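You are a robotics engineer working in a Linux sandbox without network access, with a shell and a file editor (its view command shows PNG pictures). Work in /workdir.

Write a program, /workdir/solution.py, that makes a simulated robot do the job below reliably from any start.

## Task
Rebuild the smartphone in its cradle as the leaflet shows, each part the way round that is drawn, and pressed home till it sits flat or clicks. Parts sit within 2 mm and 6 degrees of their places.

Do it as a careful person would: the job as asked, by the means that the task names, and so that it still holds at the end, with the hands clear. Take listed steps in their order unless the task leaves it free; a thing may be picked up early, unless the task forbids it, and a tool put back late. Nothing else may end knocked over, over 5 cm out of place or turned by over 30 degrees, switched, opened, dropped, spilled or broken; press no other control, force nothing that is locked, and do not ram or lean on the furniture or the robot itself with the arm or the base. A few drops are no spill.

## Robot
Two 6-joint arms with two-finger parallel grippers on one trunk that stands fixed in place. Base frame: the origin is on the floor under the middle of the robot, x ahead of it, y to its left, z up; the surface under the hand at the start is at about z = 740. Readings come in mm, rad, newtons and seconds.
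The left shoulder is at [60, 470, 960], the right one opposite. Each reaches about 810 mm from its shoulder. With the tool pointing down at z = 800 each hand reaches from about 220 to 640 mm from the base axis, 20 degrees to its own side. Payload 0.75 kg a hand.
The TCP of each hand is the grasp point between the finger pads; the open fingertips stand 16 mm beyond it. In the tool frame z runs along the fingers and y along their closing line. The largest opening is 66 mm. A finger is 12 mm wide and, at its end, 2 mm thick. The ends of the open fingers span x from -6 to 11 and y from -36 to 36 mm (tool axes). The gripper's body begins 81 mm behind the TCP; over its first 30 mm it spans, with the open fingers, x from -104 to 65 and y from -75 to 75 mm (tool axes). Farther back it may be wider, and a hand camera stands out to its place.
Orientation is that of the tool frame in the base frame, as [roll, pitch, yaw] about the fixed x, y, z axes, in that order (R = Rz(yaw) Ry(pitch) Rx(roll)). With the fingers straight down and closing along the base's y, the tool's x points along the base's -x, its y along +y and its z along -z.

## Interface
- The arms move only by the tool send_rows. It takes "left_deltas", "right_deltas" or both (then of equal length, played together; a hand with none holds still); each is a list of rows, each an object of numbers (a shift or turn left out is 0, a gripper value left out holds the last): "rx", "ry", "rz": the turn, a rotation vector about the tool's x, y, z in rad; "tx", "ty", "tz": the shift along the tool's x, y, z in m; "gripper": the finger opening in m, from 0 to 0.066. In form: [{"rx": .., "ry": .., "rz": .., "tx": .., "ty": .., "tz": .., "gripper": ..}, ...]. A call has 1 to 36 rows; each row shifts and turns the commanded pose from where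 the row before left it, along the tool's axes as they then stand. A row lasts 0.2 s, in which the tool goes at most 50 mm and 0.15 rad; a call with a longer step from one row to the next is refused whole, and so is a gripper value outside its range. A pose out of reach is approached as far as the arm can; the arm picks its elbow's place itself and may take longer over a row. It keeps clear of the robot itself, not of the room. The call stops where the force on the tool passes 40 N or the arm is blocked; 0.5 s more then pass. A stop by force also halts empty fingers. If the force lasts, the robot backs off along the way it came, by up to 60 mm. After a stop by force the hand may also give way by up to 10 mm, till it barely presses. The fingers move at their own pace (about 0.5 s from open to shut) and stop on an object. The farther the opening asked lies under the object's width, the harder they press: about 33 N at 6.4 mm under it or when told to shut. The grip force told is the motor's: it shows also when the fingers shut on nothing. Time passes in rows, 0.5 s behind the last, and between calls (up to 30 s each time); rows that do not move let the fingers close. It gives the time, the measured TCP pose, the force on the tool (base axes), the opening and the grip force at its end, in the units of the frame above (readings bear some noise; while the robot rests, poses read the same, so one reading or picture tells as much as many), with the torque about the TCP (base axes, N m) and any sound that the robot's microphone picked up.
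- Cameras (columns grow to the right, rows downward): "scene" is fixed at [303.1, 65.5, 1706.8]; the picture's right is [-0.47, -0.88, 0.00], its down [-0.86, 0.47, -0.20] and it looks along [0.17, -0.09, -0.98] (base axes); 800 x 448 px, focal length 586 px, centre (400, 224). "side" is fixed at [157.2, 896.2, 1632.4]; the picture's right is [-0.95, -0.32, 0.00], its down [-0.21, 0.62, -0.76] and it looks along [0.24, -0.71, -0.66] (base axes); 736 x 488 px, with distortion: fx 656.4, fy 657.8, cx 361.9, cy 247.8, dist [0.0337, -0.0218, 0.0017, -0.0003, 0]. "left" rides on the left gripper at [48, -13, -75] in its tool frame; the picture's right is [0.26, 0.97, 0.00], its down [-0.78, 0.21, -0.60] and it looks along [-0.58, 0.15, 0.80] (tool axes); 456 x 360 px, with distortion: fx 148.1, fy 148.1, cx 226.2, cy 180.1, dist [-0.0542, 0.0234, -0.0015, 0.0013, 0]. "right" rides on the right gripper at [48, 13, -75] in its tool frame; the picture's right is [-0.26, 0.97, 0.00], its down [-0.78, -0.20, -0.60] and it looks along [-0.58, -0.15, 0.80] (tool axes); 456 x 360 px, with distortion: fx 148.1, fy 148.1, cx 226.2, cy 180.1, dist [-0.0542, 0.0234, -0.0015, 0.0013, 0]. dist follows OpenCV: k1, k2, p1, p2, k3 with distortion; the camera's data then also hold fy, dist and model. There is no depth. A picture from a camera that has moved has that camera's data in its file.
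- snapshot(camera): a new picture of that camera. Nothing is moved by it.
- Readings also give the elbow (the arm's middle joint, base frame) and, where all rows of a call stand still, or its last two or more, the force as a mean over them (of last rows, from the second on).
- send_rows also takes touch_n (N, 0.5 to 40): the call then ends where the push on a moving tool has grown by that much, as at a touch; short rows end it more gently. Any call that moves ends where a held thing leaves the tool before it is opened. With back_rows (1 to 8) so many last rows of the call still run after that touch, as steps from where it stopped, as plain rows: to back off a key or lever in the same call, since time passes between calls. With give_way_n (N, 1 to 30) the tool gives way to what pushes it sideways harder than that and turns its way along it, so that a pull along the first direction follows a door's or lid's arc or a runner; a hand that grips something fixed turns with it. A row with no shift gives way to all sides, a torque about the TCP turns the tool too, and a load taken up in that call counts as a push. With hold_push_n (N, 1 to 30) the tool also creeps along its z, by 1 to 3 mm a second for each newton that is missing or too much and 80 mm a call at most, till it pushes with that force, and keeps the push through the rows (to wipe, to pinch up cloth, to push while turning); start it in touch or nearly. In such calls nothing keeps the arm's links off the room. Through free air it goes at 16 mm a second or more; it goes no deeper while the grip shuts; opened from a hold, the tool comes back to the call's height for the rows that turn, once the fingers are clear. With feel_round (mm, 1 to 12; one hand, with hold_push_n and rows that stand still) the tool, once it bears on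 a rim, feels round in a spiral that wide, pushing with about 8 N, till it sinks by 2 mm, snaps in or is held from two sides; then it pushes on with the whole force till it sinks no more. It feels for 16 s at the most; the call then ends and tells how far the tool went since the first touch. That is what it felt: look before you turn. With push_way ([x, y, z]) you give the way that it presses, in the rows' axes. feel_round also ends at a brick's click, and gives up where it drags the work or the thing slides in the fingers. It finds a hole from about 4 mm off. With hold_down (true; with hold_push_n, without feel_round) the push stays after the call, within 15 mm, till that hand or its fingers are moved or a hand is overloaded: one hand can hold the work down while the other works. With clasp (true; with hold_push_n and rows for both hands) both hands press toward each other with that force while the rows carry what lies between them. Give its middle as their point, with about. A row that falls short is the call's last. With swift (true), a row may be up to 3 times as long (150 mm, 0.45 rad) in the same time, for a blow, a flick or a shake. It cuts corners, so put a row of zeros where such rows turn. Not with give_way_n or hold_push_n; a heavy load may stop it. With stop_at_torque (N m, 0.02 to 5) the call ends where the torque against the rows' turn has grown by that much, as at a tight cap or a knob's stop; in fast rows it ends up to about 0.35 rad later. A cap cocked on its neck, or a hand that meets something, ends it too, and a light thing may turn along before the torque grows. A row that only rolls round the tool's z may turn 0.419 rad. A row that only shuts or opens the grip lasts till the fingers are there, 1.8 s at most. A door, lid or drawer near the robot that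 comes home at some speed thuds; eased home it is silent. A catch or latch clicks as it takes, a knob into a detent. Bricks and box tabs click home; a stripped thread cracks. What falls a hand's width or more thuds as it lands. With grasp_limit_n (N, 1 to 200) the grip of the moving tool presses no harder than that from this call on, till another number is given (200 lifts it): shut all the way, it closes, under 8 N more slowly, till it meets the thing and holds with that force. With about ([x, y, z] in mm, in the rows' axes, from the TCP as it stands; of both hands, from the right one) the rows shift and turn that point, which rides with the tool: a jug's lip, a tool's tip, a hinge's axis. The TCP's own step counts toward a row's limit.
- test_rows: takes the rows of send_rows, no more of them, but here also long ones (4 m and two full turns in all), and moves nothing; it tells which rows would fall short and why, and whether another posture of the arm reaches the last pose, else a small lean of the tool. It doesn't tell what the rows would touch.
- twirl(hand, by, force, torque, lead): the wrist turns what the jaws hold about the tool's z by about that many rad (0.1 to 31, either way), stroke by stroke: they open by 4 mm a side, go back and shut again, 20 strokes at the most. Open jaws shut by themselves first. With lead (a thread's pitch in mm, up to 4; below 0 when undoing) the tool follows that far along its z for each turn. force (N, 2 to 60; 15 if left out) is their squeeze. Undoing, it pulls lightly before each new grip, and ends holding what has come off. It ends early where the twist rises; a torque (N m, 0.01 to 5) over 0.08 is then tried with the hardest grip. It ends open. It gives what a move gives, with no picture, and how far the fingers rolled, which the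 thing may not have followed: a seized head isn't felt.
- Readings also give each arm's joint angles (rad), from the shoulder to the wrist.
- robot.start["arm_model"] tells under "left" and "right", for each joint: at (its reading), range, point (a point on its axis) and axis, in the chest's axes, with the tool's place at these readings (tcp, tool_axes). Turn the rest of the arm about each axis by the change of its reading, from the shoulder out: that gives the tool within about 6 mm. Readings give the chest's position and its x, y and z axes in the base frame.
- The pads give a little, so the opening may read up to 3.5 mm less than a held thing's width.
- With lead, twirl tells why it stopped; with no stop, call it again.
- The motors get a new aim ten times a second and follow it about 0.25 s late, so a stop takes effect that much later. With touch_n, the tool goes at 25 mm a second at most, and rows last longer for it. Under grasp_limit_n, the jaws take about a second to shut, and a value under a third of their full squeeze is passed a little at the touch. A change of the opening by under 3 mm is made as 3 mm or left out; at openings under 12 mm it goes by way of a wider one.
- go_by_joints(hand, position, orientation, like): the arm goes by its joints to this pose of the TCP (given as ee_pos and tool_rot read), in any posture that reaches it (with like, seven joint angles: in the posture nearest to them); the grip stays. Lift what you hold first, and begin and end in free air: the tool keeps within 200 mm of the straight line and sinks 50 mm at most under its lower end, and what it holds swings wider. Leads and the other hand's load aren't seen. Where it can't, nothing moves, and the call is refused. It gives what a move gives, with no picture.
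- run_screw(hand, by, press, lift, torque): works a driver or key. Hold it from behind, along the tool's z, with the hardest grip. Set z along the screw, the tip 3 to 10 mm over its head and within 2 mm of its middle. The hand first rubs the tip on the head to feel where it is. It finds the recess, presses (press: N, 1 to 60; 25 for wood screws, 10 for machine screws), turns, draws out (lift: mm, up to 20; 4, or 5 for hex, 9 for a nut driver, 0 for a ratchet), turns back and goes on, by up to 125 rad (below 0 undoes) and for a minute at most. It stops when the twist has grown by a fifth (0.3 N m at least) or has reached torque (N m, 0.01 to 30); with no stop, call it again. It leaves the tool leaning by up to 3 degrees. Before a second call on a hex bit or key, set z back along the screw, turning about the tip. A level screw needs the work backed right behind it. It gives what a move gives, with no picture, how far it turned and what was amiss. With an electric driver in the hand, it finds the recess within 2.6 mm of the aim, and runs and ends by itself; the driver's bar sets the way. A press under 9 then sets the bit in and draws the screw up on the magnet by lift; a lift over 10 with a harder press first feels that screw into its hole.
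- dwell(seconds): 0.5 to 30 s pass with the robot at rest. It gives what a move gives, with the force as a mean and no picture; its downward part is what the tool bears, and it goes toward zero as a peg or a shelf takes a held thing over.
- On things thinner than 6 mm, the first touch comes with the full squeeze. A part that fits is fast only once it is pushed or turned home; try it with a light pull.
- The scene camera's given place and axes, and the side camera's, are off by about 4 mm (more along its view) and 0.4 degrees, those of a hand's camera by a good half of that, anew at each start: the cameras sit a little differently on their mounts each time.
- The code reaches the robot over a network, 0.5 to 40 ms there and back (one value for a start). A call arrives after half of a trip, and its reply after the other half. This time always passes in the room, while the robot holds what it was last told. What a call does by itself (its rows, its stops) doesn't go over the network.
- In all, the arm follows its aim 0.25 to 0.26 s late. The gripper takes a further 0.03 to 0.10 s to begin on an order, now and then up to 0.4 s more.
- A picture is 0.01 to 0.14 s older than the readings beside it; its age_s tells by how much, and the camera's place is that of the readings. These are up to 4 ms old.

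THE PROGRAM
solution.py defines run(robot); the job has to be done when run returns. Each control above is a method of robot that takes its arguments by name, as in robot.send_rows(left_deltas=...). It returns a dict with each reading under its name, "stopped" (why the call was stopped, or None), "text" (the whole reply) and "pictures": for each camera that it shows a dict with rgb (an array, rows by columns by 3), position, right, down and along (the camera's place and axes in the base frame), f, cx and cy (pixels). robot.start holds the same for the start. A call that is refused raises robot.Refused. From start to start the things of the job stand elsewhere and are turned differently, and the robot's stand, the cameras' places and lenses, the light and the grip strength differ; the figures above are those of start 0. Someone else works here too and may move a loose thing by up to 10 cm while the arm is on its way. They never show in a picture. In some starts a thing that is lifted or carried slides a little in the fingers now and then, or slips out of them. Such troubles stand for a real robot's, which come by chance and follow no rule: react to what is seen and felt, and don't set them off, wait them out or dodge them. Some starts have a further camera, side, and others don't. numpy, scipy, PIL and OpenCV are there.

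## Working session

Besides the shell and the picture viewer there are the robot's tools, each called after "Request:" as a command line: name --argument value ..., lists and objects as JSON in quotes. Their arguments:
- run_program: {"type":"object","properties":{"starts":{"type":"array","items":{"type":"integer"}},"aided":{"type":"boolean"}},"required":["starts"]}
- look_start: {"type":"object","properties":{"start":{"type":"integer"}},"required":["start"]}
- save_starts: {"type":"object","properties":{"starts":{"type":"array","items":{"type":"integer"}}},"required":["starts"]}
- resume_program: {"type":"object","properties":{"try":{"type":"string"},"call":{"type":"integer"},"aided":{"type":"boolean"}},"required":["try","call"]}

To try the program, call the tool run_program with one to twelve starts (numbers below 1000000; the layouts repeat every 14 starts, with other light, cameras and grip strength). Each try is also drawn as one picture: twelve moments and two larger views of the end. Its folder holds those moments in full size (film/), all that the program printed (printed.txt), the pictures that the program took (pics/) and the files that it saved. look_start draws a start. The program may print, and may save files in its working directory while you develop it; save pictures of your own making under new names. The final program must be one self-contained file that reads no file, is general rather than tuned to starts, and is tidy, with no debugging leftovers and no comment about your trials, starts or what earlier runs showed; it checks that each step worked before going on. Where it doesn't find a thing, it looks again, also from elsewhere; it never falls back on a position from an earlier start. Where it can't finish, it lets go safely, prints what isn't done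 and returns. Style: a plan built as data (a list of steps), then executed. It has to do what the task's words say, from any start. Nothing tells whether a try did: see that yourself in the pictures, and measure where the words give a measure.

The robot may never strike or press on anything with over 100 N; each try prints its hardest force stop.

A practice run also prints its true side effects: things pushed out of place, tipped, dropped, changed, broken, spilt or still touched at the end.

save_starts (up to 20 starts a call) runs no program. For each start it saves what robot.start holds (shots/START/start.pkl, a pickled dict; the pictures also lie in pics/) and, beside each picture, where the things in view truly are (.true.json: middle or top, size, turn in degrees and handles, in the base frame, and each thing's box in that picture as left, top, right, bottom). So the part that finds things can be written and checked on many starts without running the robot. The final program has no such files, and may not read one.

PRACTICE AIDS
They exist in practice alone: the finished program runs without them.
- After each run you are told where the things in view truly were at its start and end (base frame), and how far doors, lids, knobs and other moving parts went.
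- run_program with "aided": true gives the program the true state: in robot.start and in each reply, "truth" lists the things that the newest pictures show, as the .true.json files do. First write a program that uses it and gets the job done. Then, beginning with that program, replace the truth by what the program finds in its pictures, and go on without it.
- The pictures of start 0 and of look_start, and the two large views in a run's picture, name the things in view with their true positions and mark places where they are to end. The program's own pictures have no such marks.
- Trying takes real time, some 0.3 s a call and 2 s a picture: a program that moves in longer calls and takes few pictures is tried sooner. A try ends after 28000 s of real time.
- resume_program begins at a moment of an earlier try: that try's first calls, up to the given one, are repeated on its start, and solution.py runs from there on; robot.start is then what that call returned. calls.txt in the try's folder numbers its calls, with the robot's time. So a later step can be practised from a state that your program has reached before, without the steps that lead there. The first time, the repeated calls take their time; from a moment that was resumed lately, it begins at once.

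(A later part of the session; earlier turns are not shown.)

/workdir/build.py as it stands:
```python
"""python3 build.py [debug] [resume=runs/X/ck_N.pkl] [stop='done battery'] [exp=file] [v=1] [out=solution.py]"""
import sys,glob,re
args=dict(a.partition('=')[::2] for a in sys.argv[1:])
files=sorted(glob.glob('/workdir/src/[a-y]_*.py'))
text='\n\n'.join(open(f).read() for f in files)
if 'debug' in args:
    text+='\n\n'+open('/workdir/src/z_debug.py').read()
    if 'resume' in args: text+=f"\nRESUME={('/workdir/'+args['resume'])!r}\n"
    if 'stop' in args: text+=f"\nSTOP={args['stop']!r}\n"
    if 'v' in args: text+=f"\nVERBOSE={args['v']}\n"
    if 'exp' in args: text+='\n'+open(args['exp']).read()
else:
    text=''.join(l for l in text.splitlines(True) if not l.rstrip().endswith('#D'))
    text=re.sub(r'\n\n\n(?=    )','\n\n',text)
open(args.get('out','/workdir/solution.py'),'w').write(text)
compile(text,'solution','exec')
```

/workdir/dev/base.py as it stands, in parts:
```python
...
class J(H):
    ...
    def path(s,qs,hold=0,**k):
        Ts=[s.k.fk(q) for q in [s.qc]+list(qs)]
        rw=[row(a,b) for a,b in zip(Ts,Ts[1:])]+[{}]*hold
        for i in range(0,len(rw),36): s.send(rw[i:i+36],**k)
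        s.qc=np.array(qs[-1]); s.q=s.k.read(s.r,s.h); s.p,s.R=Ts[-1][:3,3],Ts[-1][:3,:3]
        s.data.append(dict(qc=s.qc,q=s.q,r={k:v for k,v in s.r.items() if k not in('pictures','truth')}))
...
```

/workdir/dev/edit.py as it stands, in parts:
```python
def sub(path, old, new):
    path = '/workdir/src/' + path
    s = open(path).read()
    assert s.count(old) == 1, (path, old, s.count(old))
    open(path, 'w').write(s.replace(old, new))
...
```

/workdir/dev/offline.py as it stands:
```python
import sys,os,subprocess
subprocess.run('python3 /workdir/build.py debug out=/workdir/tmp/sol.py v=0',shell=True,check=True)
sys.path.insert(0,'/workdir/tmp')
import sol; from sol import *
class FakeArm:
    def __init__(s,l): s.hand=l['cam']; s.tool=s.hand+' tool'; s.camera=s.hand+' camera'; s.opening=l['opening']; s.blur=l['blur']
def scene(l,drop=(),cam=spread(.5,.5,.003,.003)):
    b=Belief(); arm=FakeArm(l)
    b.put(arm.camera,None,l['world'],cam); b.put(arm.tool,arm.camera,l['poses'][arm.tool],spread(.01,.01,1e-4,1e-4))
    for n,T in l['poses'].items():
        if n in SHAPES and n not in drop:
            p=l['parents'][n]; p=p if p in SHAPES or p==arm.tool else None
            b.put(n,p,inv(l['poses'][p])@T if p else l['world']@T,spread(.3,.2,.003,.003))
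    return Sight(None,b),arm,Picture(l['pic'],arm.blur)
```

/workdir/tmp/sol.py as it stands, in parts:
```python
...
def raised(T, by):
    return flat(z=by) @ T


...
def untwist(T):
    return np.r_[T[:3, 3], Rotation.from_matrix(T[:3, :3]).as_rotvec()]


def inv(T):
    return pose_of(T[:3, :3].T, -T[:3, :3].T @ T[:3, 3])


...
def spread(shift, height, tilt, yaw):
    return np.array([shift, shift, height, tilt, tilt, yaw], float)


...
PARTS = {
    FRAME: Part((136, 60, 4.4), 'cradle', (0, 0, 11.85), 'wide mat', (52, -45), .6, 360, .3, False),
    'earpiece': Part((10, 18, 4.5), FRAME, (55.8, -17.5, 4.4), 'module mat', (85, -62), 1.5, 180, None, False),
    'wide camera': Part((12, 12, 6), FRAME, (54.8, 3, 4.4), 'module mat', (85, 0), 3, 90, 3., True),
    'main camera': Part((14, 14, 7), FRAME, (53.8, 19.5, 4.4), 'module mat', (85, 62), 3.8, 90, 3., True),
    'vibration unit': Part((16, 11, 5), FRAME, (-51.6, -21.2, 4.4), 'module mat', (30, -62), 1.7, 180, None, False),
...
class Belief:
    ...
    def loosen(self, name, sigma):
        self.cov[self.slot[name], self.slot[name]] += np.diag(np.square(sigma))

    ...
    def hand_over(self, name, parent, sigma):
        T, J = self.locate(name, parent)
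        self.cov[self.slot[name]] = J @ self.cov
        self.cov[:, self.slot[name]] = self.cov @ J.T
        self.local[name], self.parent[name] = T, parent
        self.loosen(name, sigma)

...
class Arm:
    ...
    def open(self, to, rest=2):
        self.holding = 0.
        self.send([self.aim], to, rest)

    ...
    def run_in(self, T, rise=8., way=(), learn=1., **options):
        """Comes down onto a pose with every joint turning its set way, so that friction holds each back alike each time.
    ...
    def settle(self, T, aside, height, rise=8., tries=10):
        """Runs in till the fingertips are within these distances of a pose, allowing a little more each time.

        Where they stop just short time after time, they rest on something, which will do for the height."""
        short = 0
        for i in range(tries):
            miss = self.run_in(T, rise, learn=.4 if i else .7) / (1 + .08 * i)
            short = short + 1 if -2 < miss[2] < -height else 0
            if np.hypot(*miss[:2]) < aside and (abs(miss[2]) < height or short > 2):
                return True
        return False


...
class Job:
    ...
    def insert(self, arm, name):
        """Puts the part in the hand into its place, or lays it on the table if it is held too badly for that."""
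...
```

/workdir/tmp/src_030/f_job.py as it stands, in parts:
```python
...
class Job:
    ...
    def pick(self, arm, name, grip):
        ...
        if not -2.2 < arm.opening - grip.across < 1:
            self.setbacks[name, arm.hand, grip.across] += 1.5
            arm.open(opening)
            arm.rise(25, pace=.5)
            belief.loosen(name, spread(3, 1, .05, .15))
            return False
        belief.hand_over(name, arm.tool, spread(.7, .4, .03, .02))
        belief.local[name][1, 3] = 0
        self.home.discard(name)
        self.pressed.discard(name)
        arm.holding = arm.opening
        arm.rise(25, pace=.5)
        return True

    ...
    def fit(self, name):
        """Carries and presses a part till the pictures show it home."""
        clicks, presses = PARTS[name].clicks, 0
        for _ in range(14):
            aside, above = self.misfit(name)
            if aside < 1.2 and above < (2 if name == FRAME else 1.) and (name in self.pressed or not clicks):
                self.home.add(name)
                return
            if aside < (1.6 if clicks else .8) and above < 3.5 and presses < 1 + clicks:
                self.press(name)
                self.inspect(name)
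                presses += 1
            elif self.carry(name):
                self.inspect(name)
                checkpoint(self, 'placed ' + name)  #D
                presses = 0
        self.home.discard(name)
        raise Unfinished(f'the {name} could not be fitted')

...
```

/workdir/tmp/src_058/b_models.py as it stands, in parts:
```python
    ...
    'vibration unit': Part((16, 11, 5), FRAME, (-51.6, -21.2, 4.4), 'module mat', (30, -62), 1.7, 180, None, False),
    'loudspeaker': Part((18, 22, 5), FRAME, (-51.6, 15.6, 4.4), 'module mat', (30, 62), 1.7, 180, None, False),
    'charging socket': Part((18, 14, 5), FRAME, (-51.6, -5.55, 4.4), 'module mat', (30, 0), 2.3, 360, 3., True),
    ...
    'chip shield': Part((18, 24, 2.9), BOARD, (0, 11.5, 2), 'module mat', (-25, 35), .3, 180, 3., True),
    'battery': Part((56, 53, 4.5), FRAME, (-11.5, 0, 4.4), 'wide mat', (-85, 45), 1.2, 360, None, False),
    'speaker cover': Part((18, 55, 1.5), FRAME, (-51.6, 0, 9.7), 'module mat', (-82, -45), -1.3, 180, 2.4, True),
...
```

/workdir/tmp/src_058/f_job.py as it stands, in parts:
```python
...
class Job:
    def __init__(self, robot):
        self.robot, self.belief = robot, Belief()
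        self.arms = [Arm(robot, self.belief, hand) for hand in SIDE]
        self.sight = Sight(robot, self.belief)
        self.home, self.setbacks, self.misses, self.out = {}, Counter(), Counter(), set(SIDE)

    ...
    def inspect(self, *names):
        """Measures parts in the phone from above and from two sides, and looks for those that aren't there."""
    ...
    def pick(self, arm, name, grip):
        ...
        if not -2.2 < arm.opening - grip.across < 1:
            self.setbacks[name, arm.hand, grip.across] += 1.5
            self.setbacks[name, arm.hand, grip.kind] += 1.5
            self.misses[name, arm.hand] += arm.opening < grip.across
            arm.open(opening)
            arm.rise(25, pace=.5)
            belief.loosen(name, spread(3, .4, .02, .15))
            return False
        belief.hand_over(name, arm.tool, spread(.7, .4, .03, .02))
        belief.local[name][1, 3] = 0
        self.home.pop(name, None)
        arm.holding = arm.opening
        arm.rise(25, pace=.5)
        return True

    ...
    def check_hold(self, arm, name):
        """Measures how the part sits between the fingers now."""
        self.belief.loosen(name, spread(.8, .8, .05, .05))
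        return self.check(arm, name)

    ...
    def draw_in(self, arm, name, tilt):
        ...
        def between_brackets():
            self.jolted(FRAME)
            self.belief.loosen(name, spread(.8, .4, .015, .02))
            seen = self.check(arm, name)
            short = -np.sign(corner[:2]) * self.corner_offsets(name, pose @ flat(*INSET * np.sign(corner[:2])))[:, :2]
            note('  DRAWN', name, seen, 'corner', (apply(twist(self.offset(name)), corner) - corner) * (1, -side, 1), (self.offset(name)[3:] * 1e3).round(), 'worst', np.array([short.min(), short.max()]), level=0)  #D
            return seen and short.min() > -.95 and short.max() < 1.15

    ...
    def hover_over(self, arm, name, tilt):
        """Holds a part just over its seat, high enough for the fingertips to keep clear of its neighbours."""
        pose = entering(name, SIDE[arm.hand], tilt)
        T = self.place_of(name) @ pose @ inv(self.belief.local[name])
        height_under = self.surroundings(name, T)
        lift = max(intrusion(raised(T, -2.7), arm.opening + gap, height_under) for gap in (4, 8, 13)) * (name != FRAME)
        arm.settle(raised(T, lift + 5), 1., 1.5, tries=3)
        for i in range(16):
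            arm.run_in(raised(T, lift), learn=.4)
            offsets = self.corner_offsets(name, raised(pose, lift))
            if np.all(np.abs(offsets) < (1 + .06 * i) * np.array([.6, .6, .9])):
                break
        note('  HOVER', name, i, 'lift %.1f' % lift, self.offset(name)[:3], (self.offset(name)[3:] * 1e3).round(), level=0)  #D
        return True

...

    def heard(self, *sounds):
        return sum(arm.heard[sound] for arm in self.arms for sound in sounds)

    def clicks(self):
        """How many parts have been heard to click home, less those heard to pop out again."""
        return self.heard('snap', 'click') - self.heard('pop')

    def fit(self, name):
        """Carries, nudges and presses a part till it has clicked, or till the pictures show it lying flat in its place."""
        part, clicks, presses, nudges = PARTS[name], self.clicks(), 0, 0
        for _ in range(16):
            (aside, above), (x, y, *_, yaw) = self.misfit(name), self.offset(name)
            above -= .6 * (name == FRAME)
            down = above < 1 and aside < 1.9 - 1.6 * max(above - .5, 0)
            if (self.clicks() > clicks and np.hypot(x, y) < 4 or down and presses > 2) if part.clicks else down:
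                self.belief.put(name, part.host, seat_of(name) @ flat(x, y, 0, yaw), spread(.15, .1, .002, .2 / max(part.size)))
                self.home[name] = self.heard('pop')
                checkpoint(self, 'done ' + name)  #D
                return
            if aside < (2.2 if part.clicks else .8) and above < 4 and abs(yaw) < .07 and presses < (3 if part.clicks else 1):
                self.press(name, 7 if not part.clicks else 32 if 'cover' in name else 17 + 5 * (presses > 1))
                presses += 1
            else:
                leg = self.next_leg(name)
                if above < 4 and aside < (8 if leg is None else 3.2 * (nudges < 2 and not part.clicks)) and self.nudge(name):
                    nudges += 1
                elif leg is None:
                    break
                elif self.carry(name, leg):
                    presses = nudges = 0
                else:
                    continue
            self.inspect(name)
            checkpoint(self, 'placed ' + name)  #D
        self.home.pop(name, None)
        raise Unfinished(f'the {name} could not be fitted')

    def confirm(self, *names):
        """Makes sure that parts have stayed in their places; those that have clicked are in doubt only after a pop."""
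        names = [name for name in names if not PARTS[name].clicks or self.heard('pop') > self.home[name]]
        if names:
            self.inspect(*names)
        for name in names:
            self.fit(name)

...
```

View /workdir/tmp/v.png

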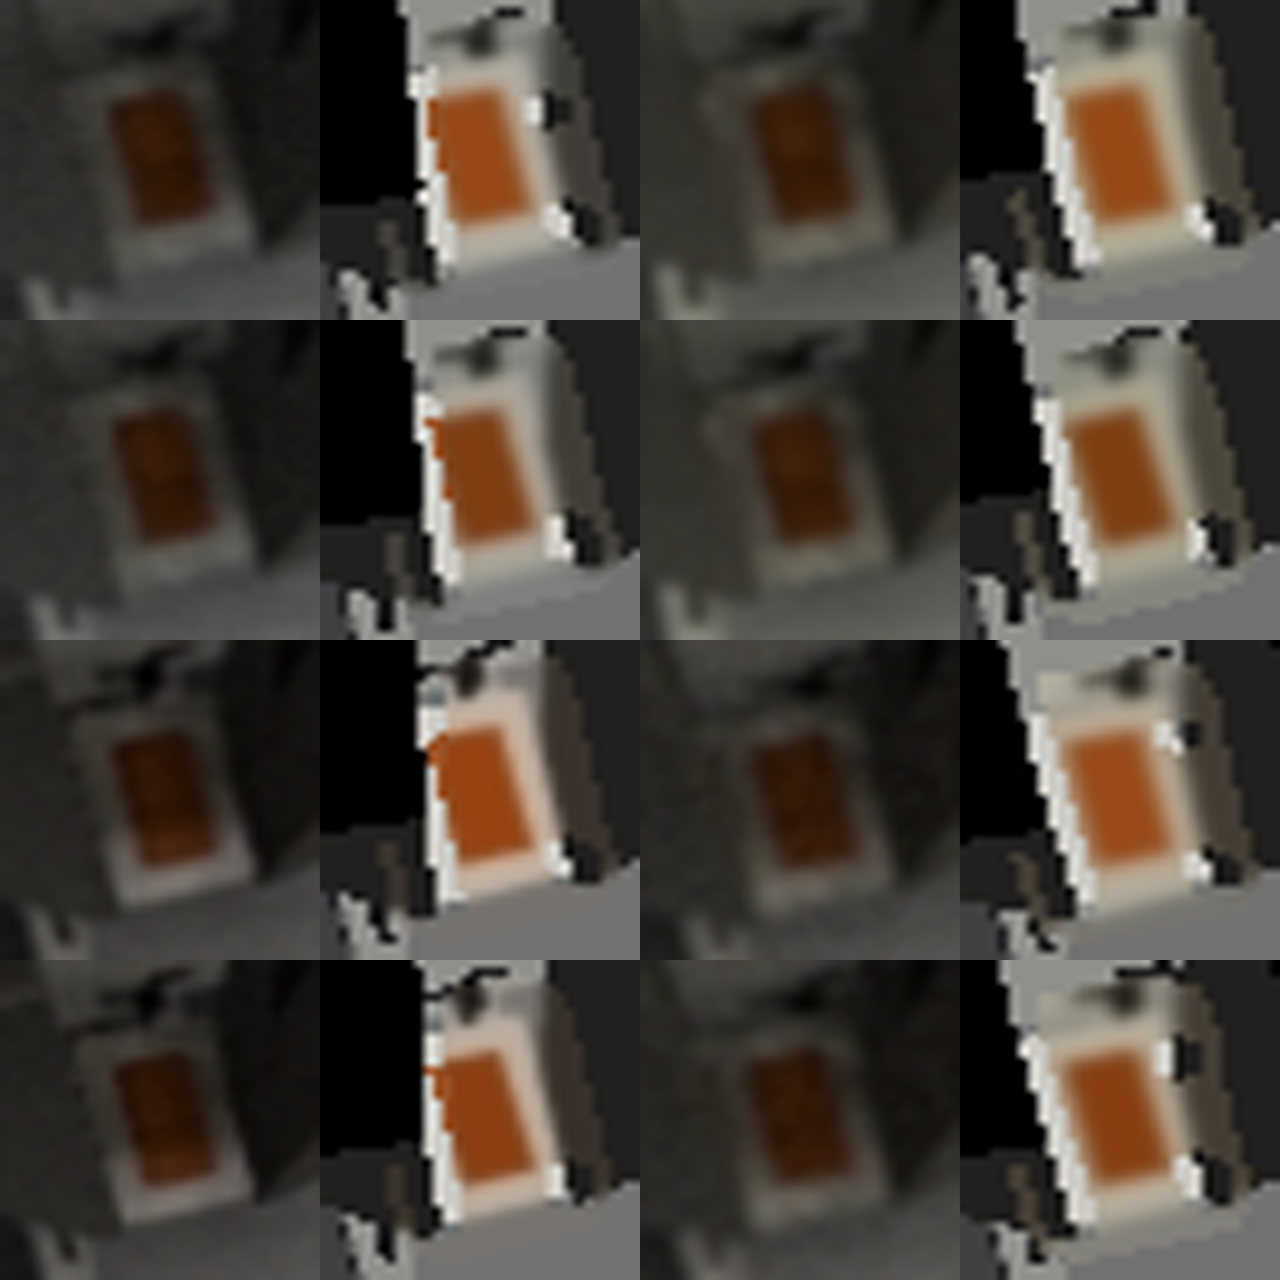

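```bash
cd /workdir && cat > tmp/hold4.py <<'EOF'
import sys; sys.path.insert(0,'/workdir/dev')
from offline import *
import glob,collections
for f in sorted(sum((glob.glob(f'runs/{p}_*/log.pkl') for p in sys.argv[1:]),[])):
    L=pickle.load(open(f,'rb'))
    for i,(l,m) in enumerate(zip(L,L[1:])):
        for n,p in l['parents'].items():
            if n in PARTS and p and p.endswith('tool') and m['parents'][n]==p:
                A,B=(inv(k['poses'][p])@k['poses'][n] for k in (l,m))
                d=np.r_[B[:3,3]-A[:3,3],untwist(B@inv(A))[3:]*1e3]
                if np.abs(d[:3]).max()>1.8 or np.abs(d[3:]).max()>110: print(f[5:16],i,n,p[0],d[:3].round(1),d[3:].round(),'open',l['opening'])
EOF
python3 tmp/hold4.py 056 058 055 054 053 052 051 050 049 048 | head -60
```

```text
048_start32 78 main board l [3.2 0.3 2.1] [-17. -27.  30.] open 52.7
048_start33 149 board cover r [0.9 0.1 0.9] [-10. 112.  -6.] open 54.1
049_start39 171 back cover l [-1.   0.1  3.8] [ 6. -7. -2.] open 58.3
056_start47 101 main board r [ 2.  -0.2  1.2] [ 44. -16. -44.] open 52.8
056_start47 164 board cover r [ 1.6 -0.1  0.8] [-48. 114. -47.] open 54.0
056_start51 178 back cover l [-1.6  0.1  2.5] [ 4. 16. -4.] open 58.6
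058_start45 222 back cover l [-0.  -0.2 -2.4] [-75.   5.  -5.] open 58.9
058_start47 152 board cover r [ 0.5 -0.1  0.5] [-24. 121.  -9.] open 54.0
058_start47 171 back cover r [ 2.  -0.1  0.1] [ 9. -1. -7.] open 58.5
058_start55 214 back cover l [-1.2  0.   3. ] [-8.  6.  4.] open 58.7
058_start59 144 battery l [ 1.3 -0.3 -2.1] [40. 31. 17.] open 52.4
058_start59 197 back cover l [-0.  -0.5 -2. ] [-0. -8.  4.] open 58.8
```

```bash
cd /workdir && cat > tmp/ed.py <<'EOF'
import sys; sys.path.insert(0,'/workdir/dev')
from edit import *
f='f_job.py'
sub(f,"self.home, self.setbacks, self.misses, self.out = {}, Counter(), Counter(), set(SIDE)","self.home, self.setbacks, self.misses, self.out = set(), Counter(), Counter(), set(SIDE)")
sub(f,"""        belief.hand_over(name, arm.tool, spread(.7, .4, .03, .02))
        belief.local[name][1, 3] = 0
        self.home.pop(name, None)
""","""        belief.hand_over(name, arm.tool, spread(.7, .4, .01, .005))
        belief.local[name][1, 3] = 0
        self.home.discard(name)
""")
sub(f,'''        """Measures how the part sits between the fingers now."""
        self.belief.loosen(name, spread(.8, .8, .05, .05))
''','''        """Measures how the part sits between the fingers now; it tips there, the more if it is thin, but hardly turns."""
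        closing, tip = np.abs(self.belief.local[name][1, :2]) > .7, .05 if PARTS[name].size[2] < 3 else .018
        self.belief.loosen(name, np.r_[np.where(closing, .4, .8), .8, np.where(closing, tip, min(tip, 1 / arm.opening)), .006])
''')
sub(f,"self.belief.loosen(name, spread(.8, .4, .015, .02))","self.belief.loosen(name, spread(.8, .4, .015, .007))")
sub(f,"""        for i in range(16):
            arm.run_in(raised(T, lift), learn=.4)
            offsets""","""        short = 0
        for i in range(16):
            miss = arm.run_in(raised(T, lift), learn=.4)
            short = short + 1 if miss[2] < -1 else 0
            if short > 2:
                lift, short = lift - miss[2], 0
            offsets""")
sub(f,"        for _ in range(16):\n            (aside","        for _ in range(24):\n            (aside")
sub(f,"self.home[name] = self.heard('pop')","self.home.add(name)")
sub(f,"""        self.home.pop(name, None)
        raise Unf""","""        self.home.discard(name)
        raise Unf""")
sub(f,'''    def heard(self, *sounds):
        return sum(arm.heard[sound] for arm in self.arms for sound in sounds)

''','')
sub(f,"        return self.heard('snap', 'click') - self.heard('pop')\n",'''        return sum(arm.heard['snap'] + arm.heard['click'] - arm.heard['pop'] for arm in self.arms)

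    def in_doubt(self, name):
        """A part that has clicked home stays there, unless one has been heard to pop out for good."""
        return not PARTS[name].clicks or self.clicks() < sum(PARTS[other].clicks for other in self.home)
''')
sub(f,'''        """Makes sure that parts have stayed in their places; those that have clicked are in doubt only after a pop."""
        names = [name for name in names if not PARTS[name].clicks or self.heard('pop') > self.home[name]]
        if names:
            self.inspect(*names)
        for name in names:
''','''        """Makes sure that parts have stayed in their places."""
        names = list(filter(self.in_doubt, names))
        if names:
            self.inspect(*names)
        for name in filter(self.in_doubt, names):
''')
f='b_models.py'
sub(f,"(30, 62), 1.7, 180","(30, 62), 2., 180")
sub(f,"(-85, 45), 1.2, 360","(-85, 45), 1.8, 360")
EOF
python3 tmp/ed.py && grep -n "self.home" src/*.py && python3 build.py debug v=-1 && cat tmp/sum.py | head -60
```

```text
src/f_job.py:71:        self.home, self.setbacks, self.misses, self.out = set(), Counter(), Counter(), set(SIDE)
src/f_job.py:156:            if host in self.home and host not in doubtful and distance(host) < 130:
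src/f_job.py:333:        self.home.discard(name)
src/f_job.py:547:        return not PARTS[name].clicks or self.clicks() < sum(PARTS[other].clicks for other in self.home)
src/f_job.py:558:                self.home.add(name)
src/f_job.py:576:        self.home.discard(name)
import sys,re
# compact story of a run: one line per part
for run in sys.argv[1:]:
    print('==',run); line=''
    for l in open(f'/workdir/runs/{run}/trace.txt'):
        w=l.split()
        if l.startswith('LEG'):
            m=re.match(r'LEG (.*) (left|right) cost (\S+) heading (\S+) lean (\S+) (to|tilt) \[(.*)\]',l)
            if not line: line=m[1][:9]+':'
            line+=f" {m[2][0]}{m[4]}/{m[5]}"+('>' if m[6]=='to' else 't%d'%max(map(float,m[7].split())))
        elif 'INSPECT' in l:
            m=re.search(r'INSPECT (.*) (\d) \[(.*)\] misfit \[(.*)\]',l); a,b=map(float,m[4].split())
            if not line: line='  ?'
            line+=(f" {m[1][:3]}" if line.startswith('  ?') else '')+f" ({a:.1f},{b:.1f})"+('' if m[2]=='3' else 's'+m[2])
        elif 'DRAWN' in l:
            a=max(map(float,re.search(r'worst \[(.*)\]',l)[1].split()),key=abs); line+=f" D{a:.1f}"+('' if ' True ' in l else '?')
        elif 'NUDGE' in l: line+=' N'
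        elif 'BACKMOVED' in l: line+=' BACKMOVED'
        elif 'HOVER' in l:
            m=re.search(r'(\d+) lift (\S+)',l); line+=f" H{m[1]}/{m[2]}"
        elif 'PRESSED' in l: line+=f" P{w[-2]}{'+' if w[-1]=='True' else '-'}"
        elif l.startswith('CK') and ' placed ' in l and 'truth' in l:
            m=re.search(r'yaw (\S+) tilt (\d+)',l)
            if abs(float(m[1])+90)>4 or int(m[2])>0: line+=f"[y{float(m[1])+90:.0f} t{m[2]}]"
        elif l.startswith('CK') and ' done ' in l:
            if line and not (line.startswith('  ?') and all(float(a)<1.1 and float(b)<1 for a,b in re.findall(r'\((\S+),([^)]+)\)',line))): print(line,'@'+w[1])
            line=''
        elif l.startswith('CK') and ' dropped ' in l: line+=' DROP@'+w[1]
        elif l.startswith('FOUND') and line: line+=' found'
        elif l.startswith('SHIFTED'): line+=' SHIFT'
        elif l.startswith('NEWS') and 'snap' not in l and 'so far' not in l[:40]: line+=' <'+re.sub(r"NEWS \S+ \[.|(left|right) hand|in row \d+",'',l)[:34].strip()+'>'
        elif l.startswith('   shut'):
            d=float(w[-3])-float(w[-1])
            if not -2.2<d<1: line+=f' MISS{d:.0f}'
        elif l.startswith(('FINISHED','END')): line+=' '+l.strip()
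    print(line)
```

Request:
run_program --starts '[60,61,62,63,64,65,66,67,68,69]' --aided true

```text
start 60: the program ran to its end; ended at 1288 s after 768 calls; force stops 0; side effects: none; picture: runs/061_start60/film.png
truly, at the start (base frame, mm): screen frame middle [570.0, 149.0, 756.0], turned -84.0 degrees; earpiece middle [553.0, -305.0, 755.0], turned -104.0 degrees; loudspeaker middle [530.0, -172.0, 756.0], turned -104.0 degrees; vibration unit middle [500.0, -292.0, 756.0], turned -104.0 degrees; main board middle [434.0, 136.0, 755.0], turned -84.0 degrees; flat battery pack middle [425.0, 225.0, 756.0], turned -84.0 degrees; main camera middle [583.0, -185.0, 756.0], turned -104.0 degrees; wide camera middle [568.0, -245.0, 756.0], turned -104.0 degrees; charging socket block middle [515.0, -232.0, 756.0], turned -104.0 degrees; chip shield middle [470.0, -184.0, 754.0], turned -104.0 degrees; card reader middle [453.0, -252.0, 754.0], turned -104.0 degrees; board cover middle [417.0, -161.0, 754.0], turned -104.0 degrees; speaker cover middle [395.0, -248.0, 754.0], turned -104.0 degrees; back cover middle [534.0, 320.0, 748.0], turned 64.0 degrees; wide parts mat middle [514.0, 189.0, 746.0], turned -84.0 degrees; module mat middle [486.0, -224.0, 746.0], turned -104.0 degrees
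truly, at the end (base frame, mm): screen frame middle [540.0, -5.0, 761.0], turned -90.0 degrees; earpiece middle [596.0, -23.0, 764.0], turned -90.0 degrees; loudspeaker middle [488.0, 10.0, 765.0], turned -90.0 degrees; vibration unit middle [488.0, -26.0, 765.0], turned -91.0 degrees; main board middle [572.0, -5.0, 764.0], turned -90.0 degrees; flat battery pack middle [528.0, -5.0, 765.0], turned -90.0 degrees; main camera middle [594.0, 14.0, 766.0], turned -90.0 degrees; wide camera middle [595.0, -2.0, 765.0], turned -90.0 degrees; charging socket block middle [488.0, -11.0, 765.0], turned -91.0 degrees; chip shield middle [572.0, 6.0, 766.0], turned -90.0 degrees; card reader middle [572.0, -19.0, 766.0], turned -90.0 degrees; board cover middle [571.0, -5.0, 768.0], turned -93.0 degrees; speaker cover middle [488.0, -5.0, 768.0], turned -91.0 degrees; back cover middle [540.0, -5.0, 766.0], turned -90.0 degrees; module mat middle [486.0, -224.0, 746.0], turned -104.0 degrees; wide plug middle [354.0, -508.0, 744.0], turned -90.0 degrees
FINISHED
END calls 768 pictures 185 cpu 173

start 61: the program ran to its end; ended at 1110 s after 669 calls; force stops 0; side effects: none; picture: runs/061_start61/film.png
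truly, at the start (base frame, mm): screen frame middle [545.0, 153.0, 756.0], turned -80.0 degrees; earpiece middle [625.0, -315.0, 755.0], turned -86.0 degrees; loudspeaker middle [562.0, -195.0, 756.0], turned -86.0 degrees; vibration unit middle [570.0, -318.0, 756.0], turned -86.0 degrees; main board middle [410.0, 129.0, 755.0], turned -80.0 degrees; flat battery pack middle [394.0, 217.0, 756.0], turned -80.0 degrees; main camera middle [616.0, -191.0, 756.0], turned -86.0 degrees; wide camera middle [621.0, -253.0, 756.0], turned -86.0 degrees; charging socket block middle [566.0, -257.0, 756.0], turned -86.0 degrees; chip shield middle [509.0, -226.0, 754.0], turned -86.0 degrees; card reader middle [514.0, -295.0, 754.0], turned -86.0 degrees; board cover middle [451.0, -220.0, 754.0], turned -86.0 degrees; speaker cover middle [457.0, -309.0, 754.0], turned -86.0 degrees; back cover middle [559.0, 280.0, 750.0], turned 121.0 degrees; module mat middle [536.0, -259.0, 746.0], turned -86.0 degrees; wide plug middle [354.0, -558.0, 744.0], turned -90.0 degrees
truly, at the end (base frame, mm): screen frame middle [540.0, -55.0, 761.0], turned -90.0 degrees; earpiece middle [596.0, -72.0, 764.0], turned -90.0 degrees; loudspeaker middle [488.0, -39.0, 765.0], turned -90.0 degrees; vibration unit middle [488.0, -76.0, 765.0], turned -91.0 degrees; main board middle [572.0, -55.0, 764.0], turned -90.0 degrees; flat battery pack middle [528.0, -55.0, 765.0], turned -90.0 degrees; main camera middle [594.0, -35.0, 766.0], turned -90.0 degrees; wide camera middle [595.0, -52.0, 765.0], turned -91.0 degrees; charging socket block middle [488.0, -60.0, 765.0], turned -91.0 degrees; chip shield middle [572.0, -43.0, 766.0], turned -90.0 degrees; card reader middle [572.0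, -69.0, 766.0], turned -91.0 degrees; board cover middle [572.0, -55.0, 768.0], turned -90.0 degrees; speaker cover middle [488.0, -55.0, 768.0], turned -91.0 degrees; back cover middle [540.0, -55.0, 766.0], turned -90.0 degrees; top cap middle [444.0, 505.0, 751.0], turned -90.0 degrees; wide parts mat middle [485.0, 188.0, 746.0], turned -80.0 degrees
FINISHED
END calls 669 pictures 169 cpu 152

start 62: the program ran to its end; ended at 1220 s after 717 calls; force stops 0; side effects: none; picture: runs/061_start62/film.png
truly, at the start (base frame, mm): screen frame middle [540.0, 188.0, 756.0], turned -101.0 degrees; earpiece middle [575.0, -265.0, 755.0], turned -100.0 degrees; loudspeaker middle [542.0, -134.0, 756.0], turned -100.0 degrees; vibration unit middle [521.0, -256.0, 756.0], turned -100.0 degrees; main board middle [405.0, 215.0, 755.0], turned -101.0 degrees; flat battery pack middle [423.0, 303.0, 756.0], turned -101.0 degrees; main camera middle [596.0, -143.0, 756.0], turned -100.0 degrees; wide camera middle [585.0, -204.0, 756.0], turned -100.0 degrees; charging socket block middle [531.0, -195.0, 756.0], turned -100.0 degrees; chip shield middle [483.0, -151.0, 754.0], turned -100.0 degrees; card reader middle [471.0, -220.0, 754.0], turned -100.0 degrees; board cover middle [428.0, -131.0, 754.0], turned -100.0 degrees; speaker cover middle [413.0, -220.0, 754.0], turned -100.0 degrees; back cover middle [523.0, 305.0, 750.0], turned -15.0 degrees; module mat middle [501.0, -190.0, 746.0], turned -100.0 degrees; wide plug middle [354.0, -458.0, 744.0], turned -90.0 degrees
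truly, at the end (base frame, mm): screen frame middle [540.0, 45.0, 761.0], turned -90.0 degrees; earpiece middle [596.0, 27.0, 764.0], turned -90.0 degrees; loudspeaker middle [488.0, 60.0, 765.0], turned -90.0 degrees; vibration unit middle [488.0, 23.0, 765.0], turned -90.0 degrees; main board middle [572.0, 45.0, 764.0], turned -90.0 degrees; flat battery pack middle [529.0, 45.0, 765.0], turned -90.0 degrees; main camera middle [594.0, 64.0, 766.0], turned -90.0 degrees; wide camera middle [595.0, 48.0, 765.0], turned -89.0 degrees; charging socket block middle [489.0, 39.0, 765.0], turned -90.0 degrees; chip shield middle [572.0, 56.0, 766.0], turned -93.0 degrees; card reader middle [572.0, 31.0, 766.0], turned -91.0 degrees; board cover middle [572.0, 45.0, 768.0], turned -90.0 degrees; speaker cover middle [489.0, 45.0, 768.0], turned -90.0 degrees; back cover middle [540.0, 45.0, 766.0], turned -90.0 degrees; wide plug middle [354.0, -458.0, 744.0], turned -90.0 degrees; wide parts mat middle [498.0, 242.0, 746.0], turned -101.0 degrees
FINISHED
END calls 717 pictures 181 cpu 163

start 63: the program ran to its end; ended at 1239 s after 735 calls; force stops 0; side effects: none; picture: runs/061_start63/film.png
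truly, at the start (base frame, mm): screen frame middle [565.0, 200.0, 756.0], turned -94.0 degrees; earpiece middle [579.0, -274.0, 755.0], turned -95.0 degrees; loudspeaker middle [535.0, -146.0, 756.0], turned -95.0 degrees; vibration unit middle [524.0, -270.0, 756.0], turned -95.0 degrees; main board middle [429.0, 211.0, 755.0], turned -94.0 degrees; flat battery pack middle [436.0, 300.0, 756.0], turned -94.0 degrees; main camera middle [590.0, -151.0, 756.0], turned -95.0 degrees; wide camera middle [584.0, -213.0, 756.0], turned -95.0 degrees; charging socket block middle [529.0, -208.0, 756.0], turned -95.0 degrees; chip shield middle [478.0, -168.0, 754.0], turned -95.0 degrees; card reader middle [472.0, -238.0, 754.0], turned -95.0 degrees; board cover middle [422.0, -153.0, 754.0], turned -95.0 degrees; speaker cover middle [414.0, -243.0, 754.0], turned -95.0 degrees; back cover middle [496.0, 121.0, 750.0], turned -102.0 degrees; module mat middle [500.0, -205.0, 746.0], turned -95.0 degrees; wide plug middle [354.0, -458.0, 744.0], turned -90.0 degrees
truly, at the end (base frame, mm): screen frame middle [540.0, 45.0, 761.0], turned -90.0 degrees; earpiece middle [596.0, 27.0, 764.0], turned -90.0 degrees; loudspeaker middle [489.0, 60.0, 765.0], turned -90.0 degrees; main board middle [572.0, 45.0, 764.0], turned -90.0 degrees; flat battery pack middle [529.0, 45.0, 765.0], turned -90.0 degrees; main camera middle [594.0, 64.0, 766.0], turned -90.0 degrees; wide camera middle [595.0, 48.0, 765.0], turned -91.0 degrees; charging socket block middle [489.0, 39.0, 765.0], turned -90.0 degrees; chip shield middle [572.0, 56.0, 766.0], turned -92.0 degrees; card reader middle [572.0, 31.0, 766.0], turned -90.0 degrees; board cover middle [572.0, 45.0, 768.0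], turned -90.0 degrees; speaker cover middle [489.0, 45.0, 768.0], turned -91.0 degrees; back cover middle [540.0, 45.0, 766.0], turned -90.0 degrees; wide plug middle [354.0, -458.0, 744.0], turned -90.0 degrees; wide parts mat middle [517.0, 249.0, 746.0], turned -94.0 degrees; module mat middle [500.0, -205.0, 746.0], turned -95.0 degrees
FINISHED
END calls 735 pictures 191 cpu 154

start 64: the program ran to its end; ended at 1068 s after 650 calls; force stops 0; side effects: none; picture: runs/061_start64/film.png
truly, at the start (base frame, mm): screen frame middle [553.0, 155.0, 756.0], turned -75.0 degrees; earpiece middle [607.0, -311.0, 755.0], turned -93.0 degrees; loudspeaker middle [559.0, -184.0, 756.0], turned -93.0 degrees; vibration unit middle [553.0, -308.0, 756.0], turned -93.0 degrees; main board middle [421.0, 120.0, 755.0], turned -75.0 degrees; flat battery pack middle [398.0, 207.0, 756.0], turned -75.0 degrees; main camera middle [614.0, -187.0, 756.0], turned -93.0 degrees; wide camera middle [611.0, -249.0, 756.0], turned -93.0 degrees; charging socket block middle [556.0, -246.0, 756.0], turned -93.0 degrees; chip shield middle [503.0, -208.0, 754.0], turned -93.0 degrees; card reader middle [499.0, -278.0, 754.0], turned -93.0 degrees; board cover middle [446.0, -195.0, 754.0], turned -93.0 degrees; speaker cover middle [442.0, -285.0, 754.0], turned -93.0 degrees; back cover middle [510.0, 272.0, 750.0], turned 53.0 degrees; module mat middle [526.0, -244.0, 746.0], turned -93.0 degrees; wide plug middle [354.0, -558.0, 744.0], turned -90.0 degrees
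truly, at the end (base frame, mm): screen frame middle [540.0, -55.0, 761.0], turned -90.0 degrees; earpiece middle [596.0, -72.0, 764.0], turned -91.0 degrees; loudspeaker middle [489.0, -39.0, 765.0], turned -90.0 degrees; vibration unit middle [488.0, -76.0, 765.0], turned -90.0 degrees; main board middle [572.0, -54.0, 764.0], turned -90.0 degrees; flat battery pack middle [529.0, -55.0, 765.0], turned -90.0 degrees; main camera middle [594.0, -35.0, 766.0], turned -91.0 degrees; wide camera middle [595.0, -52.0, 765.0], turned -90.0 degrees; charging socket block middle [488.0, -60.0, 765.0], turned -91.0 degrees; chip shield middle [572.0, -43.0, 766.0], turned -91.0 degrees; card reader middle [572.0, -68.0, 766.0], turned -90.0 degrees; board cover middle [572.0, -55.0, 768.0], turned -91.0 degrees; speaker cover middle [488.0, -55.0, 768.0], turned -91.0 degrees; back cover middle [540.0, -55.0, 766.0], turned -90.0 degrees; power button middle [385.0, 470.0, 754.0], turned -90.0 degrees; top cap middle [444.0, 505.0, 751.0], turned -90.0 degrees
FINISHED
END calls 650 pictures 170 cpu 153

start 65: the program ran to its end; ended at 1260 s after 745 calls; force stops 0; side effects: none; picture: runs/061_start65/film.png
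truly, at the start (base frame, mm): screen frame middle [531.0, 227.0, 756.0], turned -88.0 degrees; earpiece middle [579.0, -154.0, 755.0], turned -87.0 degrees; loudspeaker middle [518.0, -33.0, 756.0], turned -87.0 degrees; vibration unit middle [524.0, -157.0, 756.0], turned -87.0 degrees; main board middle [394.0, 222.0, 755.0], turned -88.0 degrees; flat battery pack middle [391.0, 312.0, 756.0], turned -88.0 degrees; main camera middle [573.0, -30.0, 756.0], turned -87.0 degrees; wide camera middle [576.0, -92.0, 756.0], turned -87.0 degrees; charging socket block middle [521.0, -95.0, 756.0], turned -87.0 degrees; chip shield middle [464.0, -63.0, 754.0], turned -87.0 degrees; card reader middle [468.0, -133.0, 754.0], turned -87.0 degrees; board cover middle [407.0, -56.0, 754.0], turned -87.0 degrees; speaker cover middle [412.0, -146.0, 754.0], turned -87.0 degrees; back cover middle [514.0, 391.0, 749.0], turned -15.0 degrees; module mat middle [491.0, -96.0, 746.0], turned -87.0 degrees; wide plug middle [354.0, -408.0, 744.0], turned -90.0 degrees
truly, at the end (base frame, mm): screen frame middle [540.0, 95.0, 761.0], turned -90.0 degrees; earpiece middle [596.0, 77.0, 764.0], turned -90.0 degrees; loudspeaker middle [488.0, 110.0, 765.0], turned -90.0 degrees; vibration unit middle [488.0, 74.0, 765.0], turned -90.0 degrees; main board middle [572.0, 95.0, 764.0], turned -90.0 degrees; flat battery pack middle [529.0, 95.0, 765.0], turned -90.0 degrees; main camera middle [594.0, 114.0, 766.0], turned -90.0 degrees; wide camera middle [595.0, 98.0, 765.0], turned -90.0 degrees; charging socket block middle [488.0, 89.0, 765.0], turned -90.0 degrees; chip shield middle [572.0, 106.0, 766.0], turned -92.0 degrees; card reader middle [572.0, 81.0, 766.0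], turned -91.0 degrees; board cover middle [572.0, 95.0, 768.0], turned -91.0 degrees; speaker cover middle [488.0, 95.0, 768.0], turned -90.0 degrees; back cover middle [540.0, 95.0, 766.0], turned -90.0 degrees; wide plug middle [354.0, -408.0, 744.0], turned -90.0 degrees; wide parts mat middle [477.0, 270.0, 746.0], turned -88.0 degrees
FINISHED
END calls 745 pictures 184 cpu 164

start 66: the program ran to its end; ended at 1284 s after 743 calls; force stops 0; side effects: none; picture: runs/061_start66/film.png
truly, at the start (base frame, mm): screen frame middle [550.0, 207.0, 756.0], turned -69.0 degrees; earpiece middle [535.0, -189.0, 755.0], turned -98.0 degrees; loudspeaker middle [499.0, -58.0, 756.0], turned -98.0 degrees; vibration unit middle [481.0, -181.0, 756.0], turned -98.0 degrees; main board middle [421.0, 159.0, 755.0], turned -69.0 degrees; flat battery pack middle [390.0, 244.0, 756.0], turned -69.0 degrees; main camera middle [553.0, -66.0, 756.0], turned -98.0 degrees; wide camera middle [544.0, -128.0, 756.0], turned -98.0 degrees; charging socket block middle [490.0, -120.0, 756.0], turned -98.0 degrees; chip shield middle [440.0, -77.0, 754.0], turned -98.0 degrees; card reader middle [430.0, -146.0, 754.0], turned -98.0 degrees; board cover middle [385.0, -59.0, 754.0], turned -98.0 degrees; speaker cover middle [373.0, -148.0, 754.0], turned -98.0 degrees; back cover middle [519.0, 349.0, 750.0], turned -104.0 degrees; module mat middle [460.0, -115.0, 746.0], turned -98.0 degrees; wide parts mat middle [485.0, 231.0, 746.0], turned -69.0 degrees
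truly, at the end (base frame, mm): screen frame middle [540.0, 45.0, 761.0], turned -90.0 degrees; earpiece middle [596.0, 28.0, 764.0], turned -90.0 degrees; loudspeaker middle [489.0, 60.0, 765.0], turned -90.0 degrees; vibration unit middle [488.0, 23.0, 765.0], turned -90.0 degrees; main board middle [572.0, 45.0, 764.0], turned -90.0 degrees; flat battery pack middle [529.0, 45.0, 765.0], turned -90.0 degrees; main camera middle [594.0, 65.0, 766.0], turned -90.0 degrees; wide camera middle [595.0, 48.0, 765.0], turned -90.0 degrees; charging socket block middle [489.0, 39.0, 765.0], turned -90.0 degrees; chip shield middle [572.0, 57.0, 766.0], turned -92.0 degrees; card reader middle [572.0, 31.0, 766.0], turned -90.0 degrees; board cover middle [572.0, 45.0, 768.0], turned -90.0 degrees; speaker cover middle [489.0, 45.0, 768.0], turned -90.0 degrees; back cover middle [540.0, 45.0, 766.0], turned -90.0 degrees; wide plug middle [354.0, -458.0, 744.0], turned -90.0 degrees; wide parts mat middle [485.0, 231.0, 746.0], turned -69.0 degrees
FINISHED
END calls 743 pictures 182 cpu 162

start 67: the program ran to its end; ended at 1299 s after 769 calls; force stops 0; side effects: none; picture: runs/061_start67/film.png
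truly, at the start (base frame, mm): screen frame middle [532.0, 211.0, 756.0], turned -79.0 degrees; earpiece middle [618.0, -236.0, 755.0], turned -80.0 degrees; loudspeaker middle [542.0, -124.0, 756.0], turned -80.0 degrees; vibration unit middle [564.0, -246.0, 756.0], turned -80.0 degrees; main board middle [398.0, 186.0, 755.0], turned -79.0 degrees; flat battery pack middle [381.0, 274.0, 756.0], turned -79.0 degrees; main camera middle [596.0, -114.0, 756.0], turned -80.0 degrees; wide camera middle [607.0, -175.0, 756.0], turned -80.0 degrees; charging socket block middle [553.0, -185.0, 756.0], turned -80.0 degrees; chip shield middle [493.0, -161.0, 754.0], turned -80.0 degrees; card reader middle [505.0, -229.0, 754.0], turned -80.0 degrees; board cover middle [435.0, -161.0, 754.0], turned -80.0 degrees; speaker cover middle [451.0, -249.0, 754.0], turned -80.0 degrees; back cover middle [471.0, 386.0, 748.0], turned 11.0 degrees; module mat middle [523.0, -191.0, 746.0], turned -80.0 degrees; wide plug middle [355.0, -458.0, 744.0], turned -90.0 degrees
truly, at the end (base frame, mm): screen frame middle [540.0, 45.0, 761.0], turned -90.0 degrees; earpiece middle [596.0, 27.0, 764.0], turned -90.0 degrees; loudspeaker middle [488.0, 60.0, 765.0], turned -90.0 degrees; vibration unit middle [489.0, 24.0, 765.0], turned -90.0 degrees; main board middle [572.0, 45.0, 764.0], turned -90.0 degrees; flat battery pack middle [529.0, 45.0, 765.0], turned -90.0 degrees; main camera middle [594.0, 65.0, 766.0], turned -90.0 degrees; wide camera middle [595.0, 48.0, 765.0], turned -91.0 degrees; charging socket block middle [488.0, 39.0, 765.0], turned -90.0 degrees; chip shield middle [572.0, 56.0, 766.0], turned -90.0 degrees; card reader middle [572.0, 31.0,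 766.0], turned -90.0 degrees; board cover middle [572.0, 45.0, 768.0], turned -90.0 degrees; speaker cover middle [488.0, 45.0, 768.0], turned -90.0 degrees; back cover middle [540.0, 45.0, 766.0], turned -90.0 degrees; wide plug middle [355.0, -458.0, 744.0], turned -90.0 degrees; wide parts mat middle [473.0, 246.0, 746.0], turned -79.0 degrees
FINISHED
END calls 769 pictures 175 cpu 149

start 68: the program ran to its end; ended at 1330 s after 771 calls; force stops 0; side effects: none; picture: runs/061_start68/film.png
truly, at the start (base frame, mm): screen frame middle [522.0, 228.0, 756.0], turned -100.0 degrees; earpiece middle [538.0, -220.0, 755.0], turned -104.0 degrees; loudspeaker middle [515.0, -86.0, 756.0], turned -104.0 degrees; vibration unit middle [484.0, -206.0, 756.0], turned -104.0 degrees; main board middle [387.0, 252.0, 755.0], turned -100.0 degrees; flat battery pack middle [403.0, 340.0, 756.0], turned -100.0 degrees; main camera middle [568.0, -100.0, 756.0], turned -104.0 degrees; wide camera middle [553.0, -160.0, 756.0], turned -104.0 degrees; charging socket block middle [500.0, -146.0, 756.0], turned -104.0 degrees; chip shield middle [455.0, -99.0, 754.0], turned -104.0 degrees; card reader middle [438.0, -167.0, 754.0], turned -104.0 degrees; board cover middle [402.0, -75.0, 754.0], turned -104.0 degrees; speaker cover middle [380.0, -162.0, 754.0], turned -104.0 degrees; back cover middle [548.0, 383.0, 749.0], turned -79.0 degrees; module mat middle [470.0, -139.0, 746.0], turned -104.0 degrees; wide parts mat middle [479.0, 281.0, 746.0], turned -100.0 degrees
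truly, at the end (base frame, mm): screen frame middle [540.0, 45.0, 761.0], turned -90.0 degrees; earpiece middle [596.0, 27.0, 764.0], turned -89.0 degrees; loudspeaker middle [489.0, 60.0, 765.0], turned -90.0 degrees; vibration unit middle [489.0, 24.0, 765.0], turned -90.0 degrees; main board middle [572.0, 45.0, 764.0], turned -90.0 degrees; flat battery pack middle [529.0, 45.0, 765.0], turned -90.0 degrees; main camera middle [594.0, 65.0, 766.0], turned -89.0 degrees; wide camera middle [595.0, 48.0, 765.0], turned -91.0 degrees; charging socket block middle [488.0, 39.0, 765.0], turned -90.0 degrees; chip shield middle [572.0, 56.0, 766.0], turned -91.0 degrees; card reader middle [572.0, 31.0, 766.0], turned -90.0 degrees; board cover middle [572.0, 45.0, 768.0], turned -90.0 degrees; speaker cover middle [488.0, 45.0, 768.0], turned -91.0 degrees; back cover middle [540.0, 45.0, 766.0], turned -90.0 degrees; wide plug middle [355.0, -458.0, 744.0], turned -90.0 degrees; wide parts mat middle [479.0, 281.0, 746.0], turned -100.0 degrees
FINISHED
END calls 771 pictures 177 cpu 156

start 69: the program ran to its end; ended at 1446 s after 838 calls; force stops 0; side effects: none; picture: runs/061_start69/film.png
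truly, at the start (base frame, mm): screen frame middle [551.0, 245.0, 756.0], turned -99.0 degrees; earpiece middle [560.0, -238.0, 755.0], turned -93.0 degrees; loudspeaker middle [510.0, -111.0, 756.0], turned -93.0 degrees; vibration unit middle [505.0, -235.0, 756.0], turned -93.0 degrees; main board middle [415.0, 266.0, 755.0], turned -99.0 degrees; flat battery pack middle [429.0, 355.0, 756.0], turned -99.0 degrees; main camera middle [565.0, -114.0, 756.0], turned -93.0 degrees; wide camera middle [562.0, -176.0, 756.0], turned -93.0 degrees; charging socket block middle [507.0, -173.0, 756.0], turned -93.0 degrees; chip shield middle [454.0, -136.0, 754.0], turned -93.0 degrees; card reader middle [451.0, -206.0, 754.0], turned -93.0 degrees; board cover middle [398.0, -123.0, 754.0], turned -93.0 degrees; speaker cover middle [393.0, -213.0, 754.0], turned -93.0 degrees; back cover middle [602.0, 405.0, 748.0], turned 37.0 degrees; module mat middle [477.0, -172.0, 746.0], turned -93.0 degrees; wide plug middle [355.0, -458.0, 744.0], turned -90.0 degrees
truly, at the end (base frame, mm): screen frame middle [540.0, 46.0, 761.0], turned -90.0 degrees; earpiece middle [596.0, 28.0, 764.0], turned -90.0 degrees; loudspeaker middle [488.0, 61.0, 765.0], turned -90.0 degrees; vibration unit middle [488.0, 24.0, 765.0], turned -90.0 degrees; main board middle [571.0, 46.0, 764.0], turned -90.0 degrees; flat battery pack middle [429.0, 355.0, 756.0], turned -99.0 degrees; main camera middle [594.0, 65.0, 766.0], turned -90.0 degrees; wide camera middle [595.0, 49.0, 765.0], turned -90.0 degrees; charging socket block middle [488.0, 40.0, 765.0], turned -90.0 degrees; chip shield middle [454.0, -136.0, 754.0], turned -93.0 degrees; card reader middle [397.0, 5.0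, 741.0], turned 90.0 degrees; board cover middle [398.0, -123.0, 754.0], turned -93.0 degrees; speaker cover middle [394.0, -213.0, 754.0], turned -93.0 degrees; back cover middle [602.0, 405.0, 748.0], turned 37.0 degrees; module mat middle [477.0, -172.0, 746.0], turned -93.0 degrees; wide plug middle [355.0, -458.0, 744.0], turned -90.0 degrees
Traceback (most recent call last):
  File "solution.py", line 1660, in run
    try: experiment(job)
         ~~~~~~~~~~^^^^^
  File "solution.py", line 1649, in experiment
    action(job, *names)
    ~~~~~~^^^^^^^^^^^^^
  File "solution.py", line 1538, in fit
    raise Unfinished(f'the {name} could not be fitted')
<run_path>.Unfinished: the card reader could not be fitted

END calls 838 pictures 189 cpu 154
```

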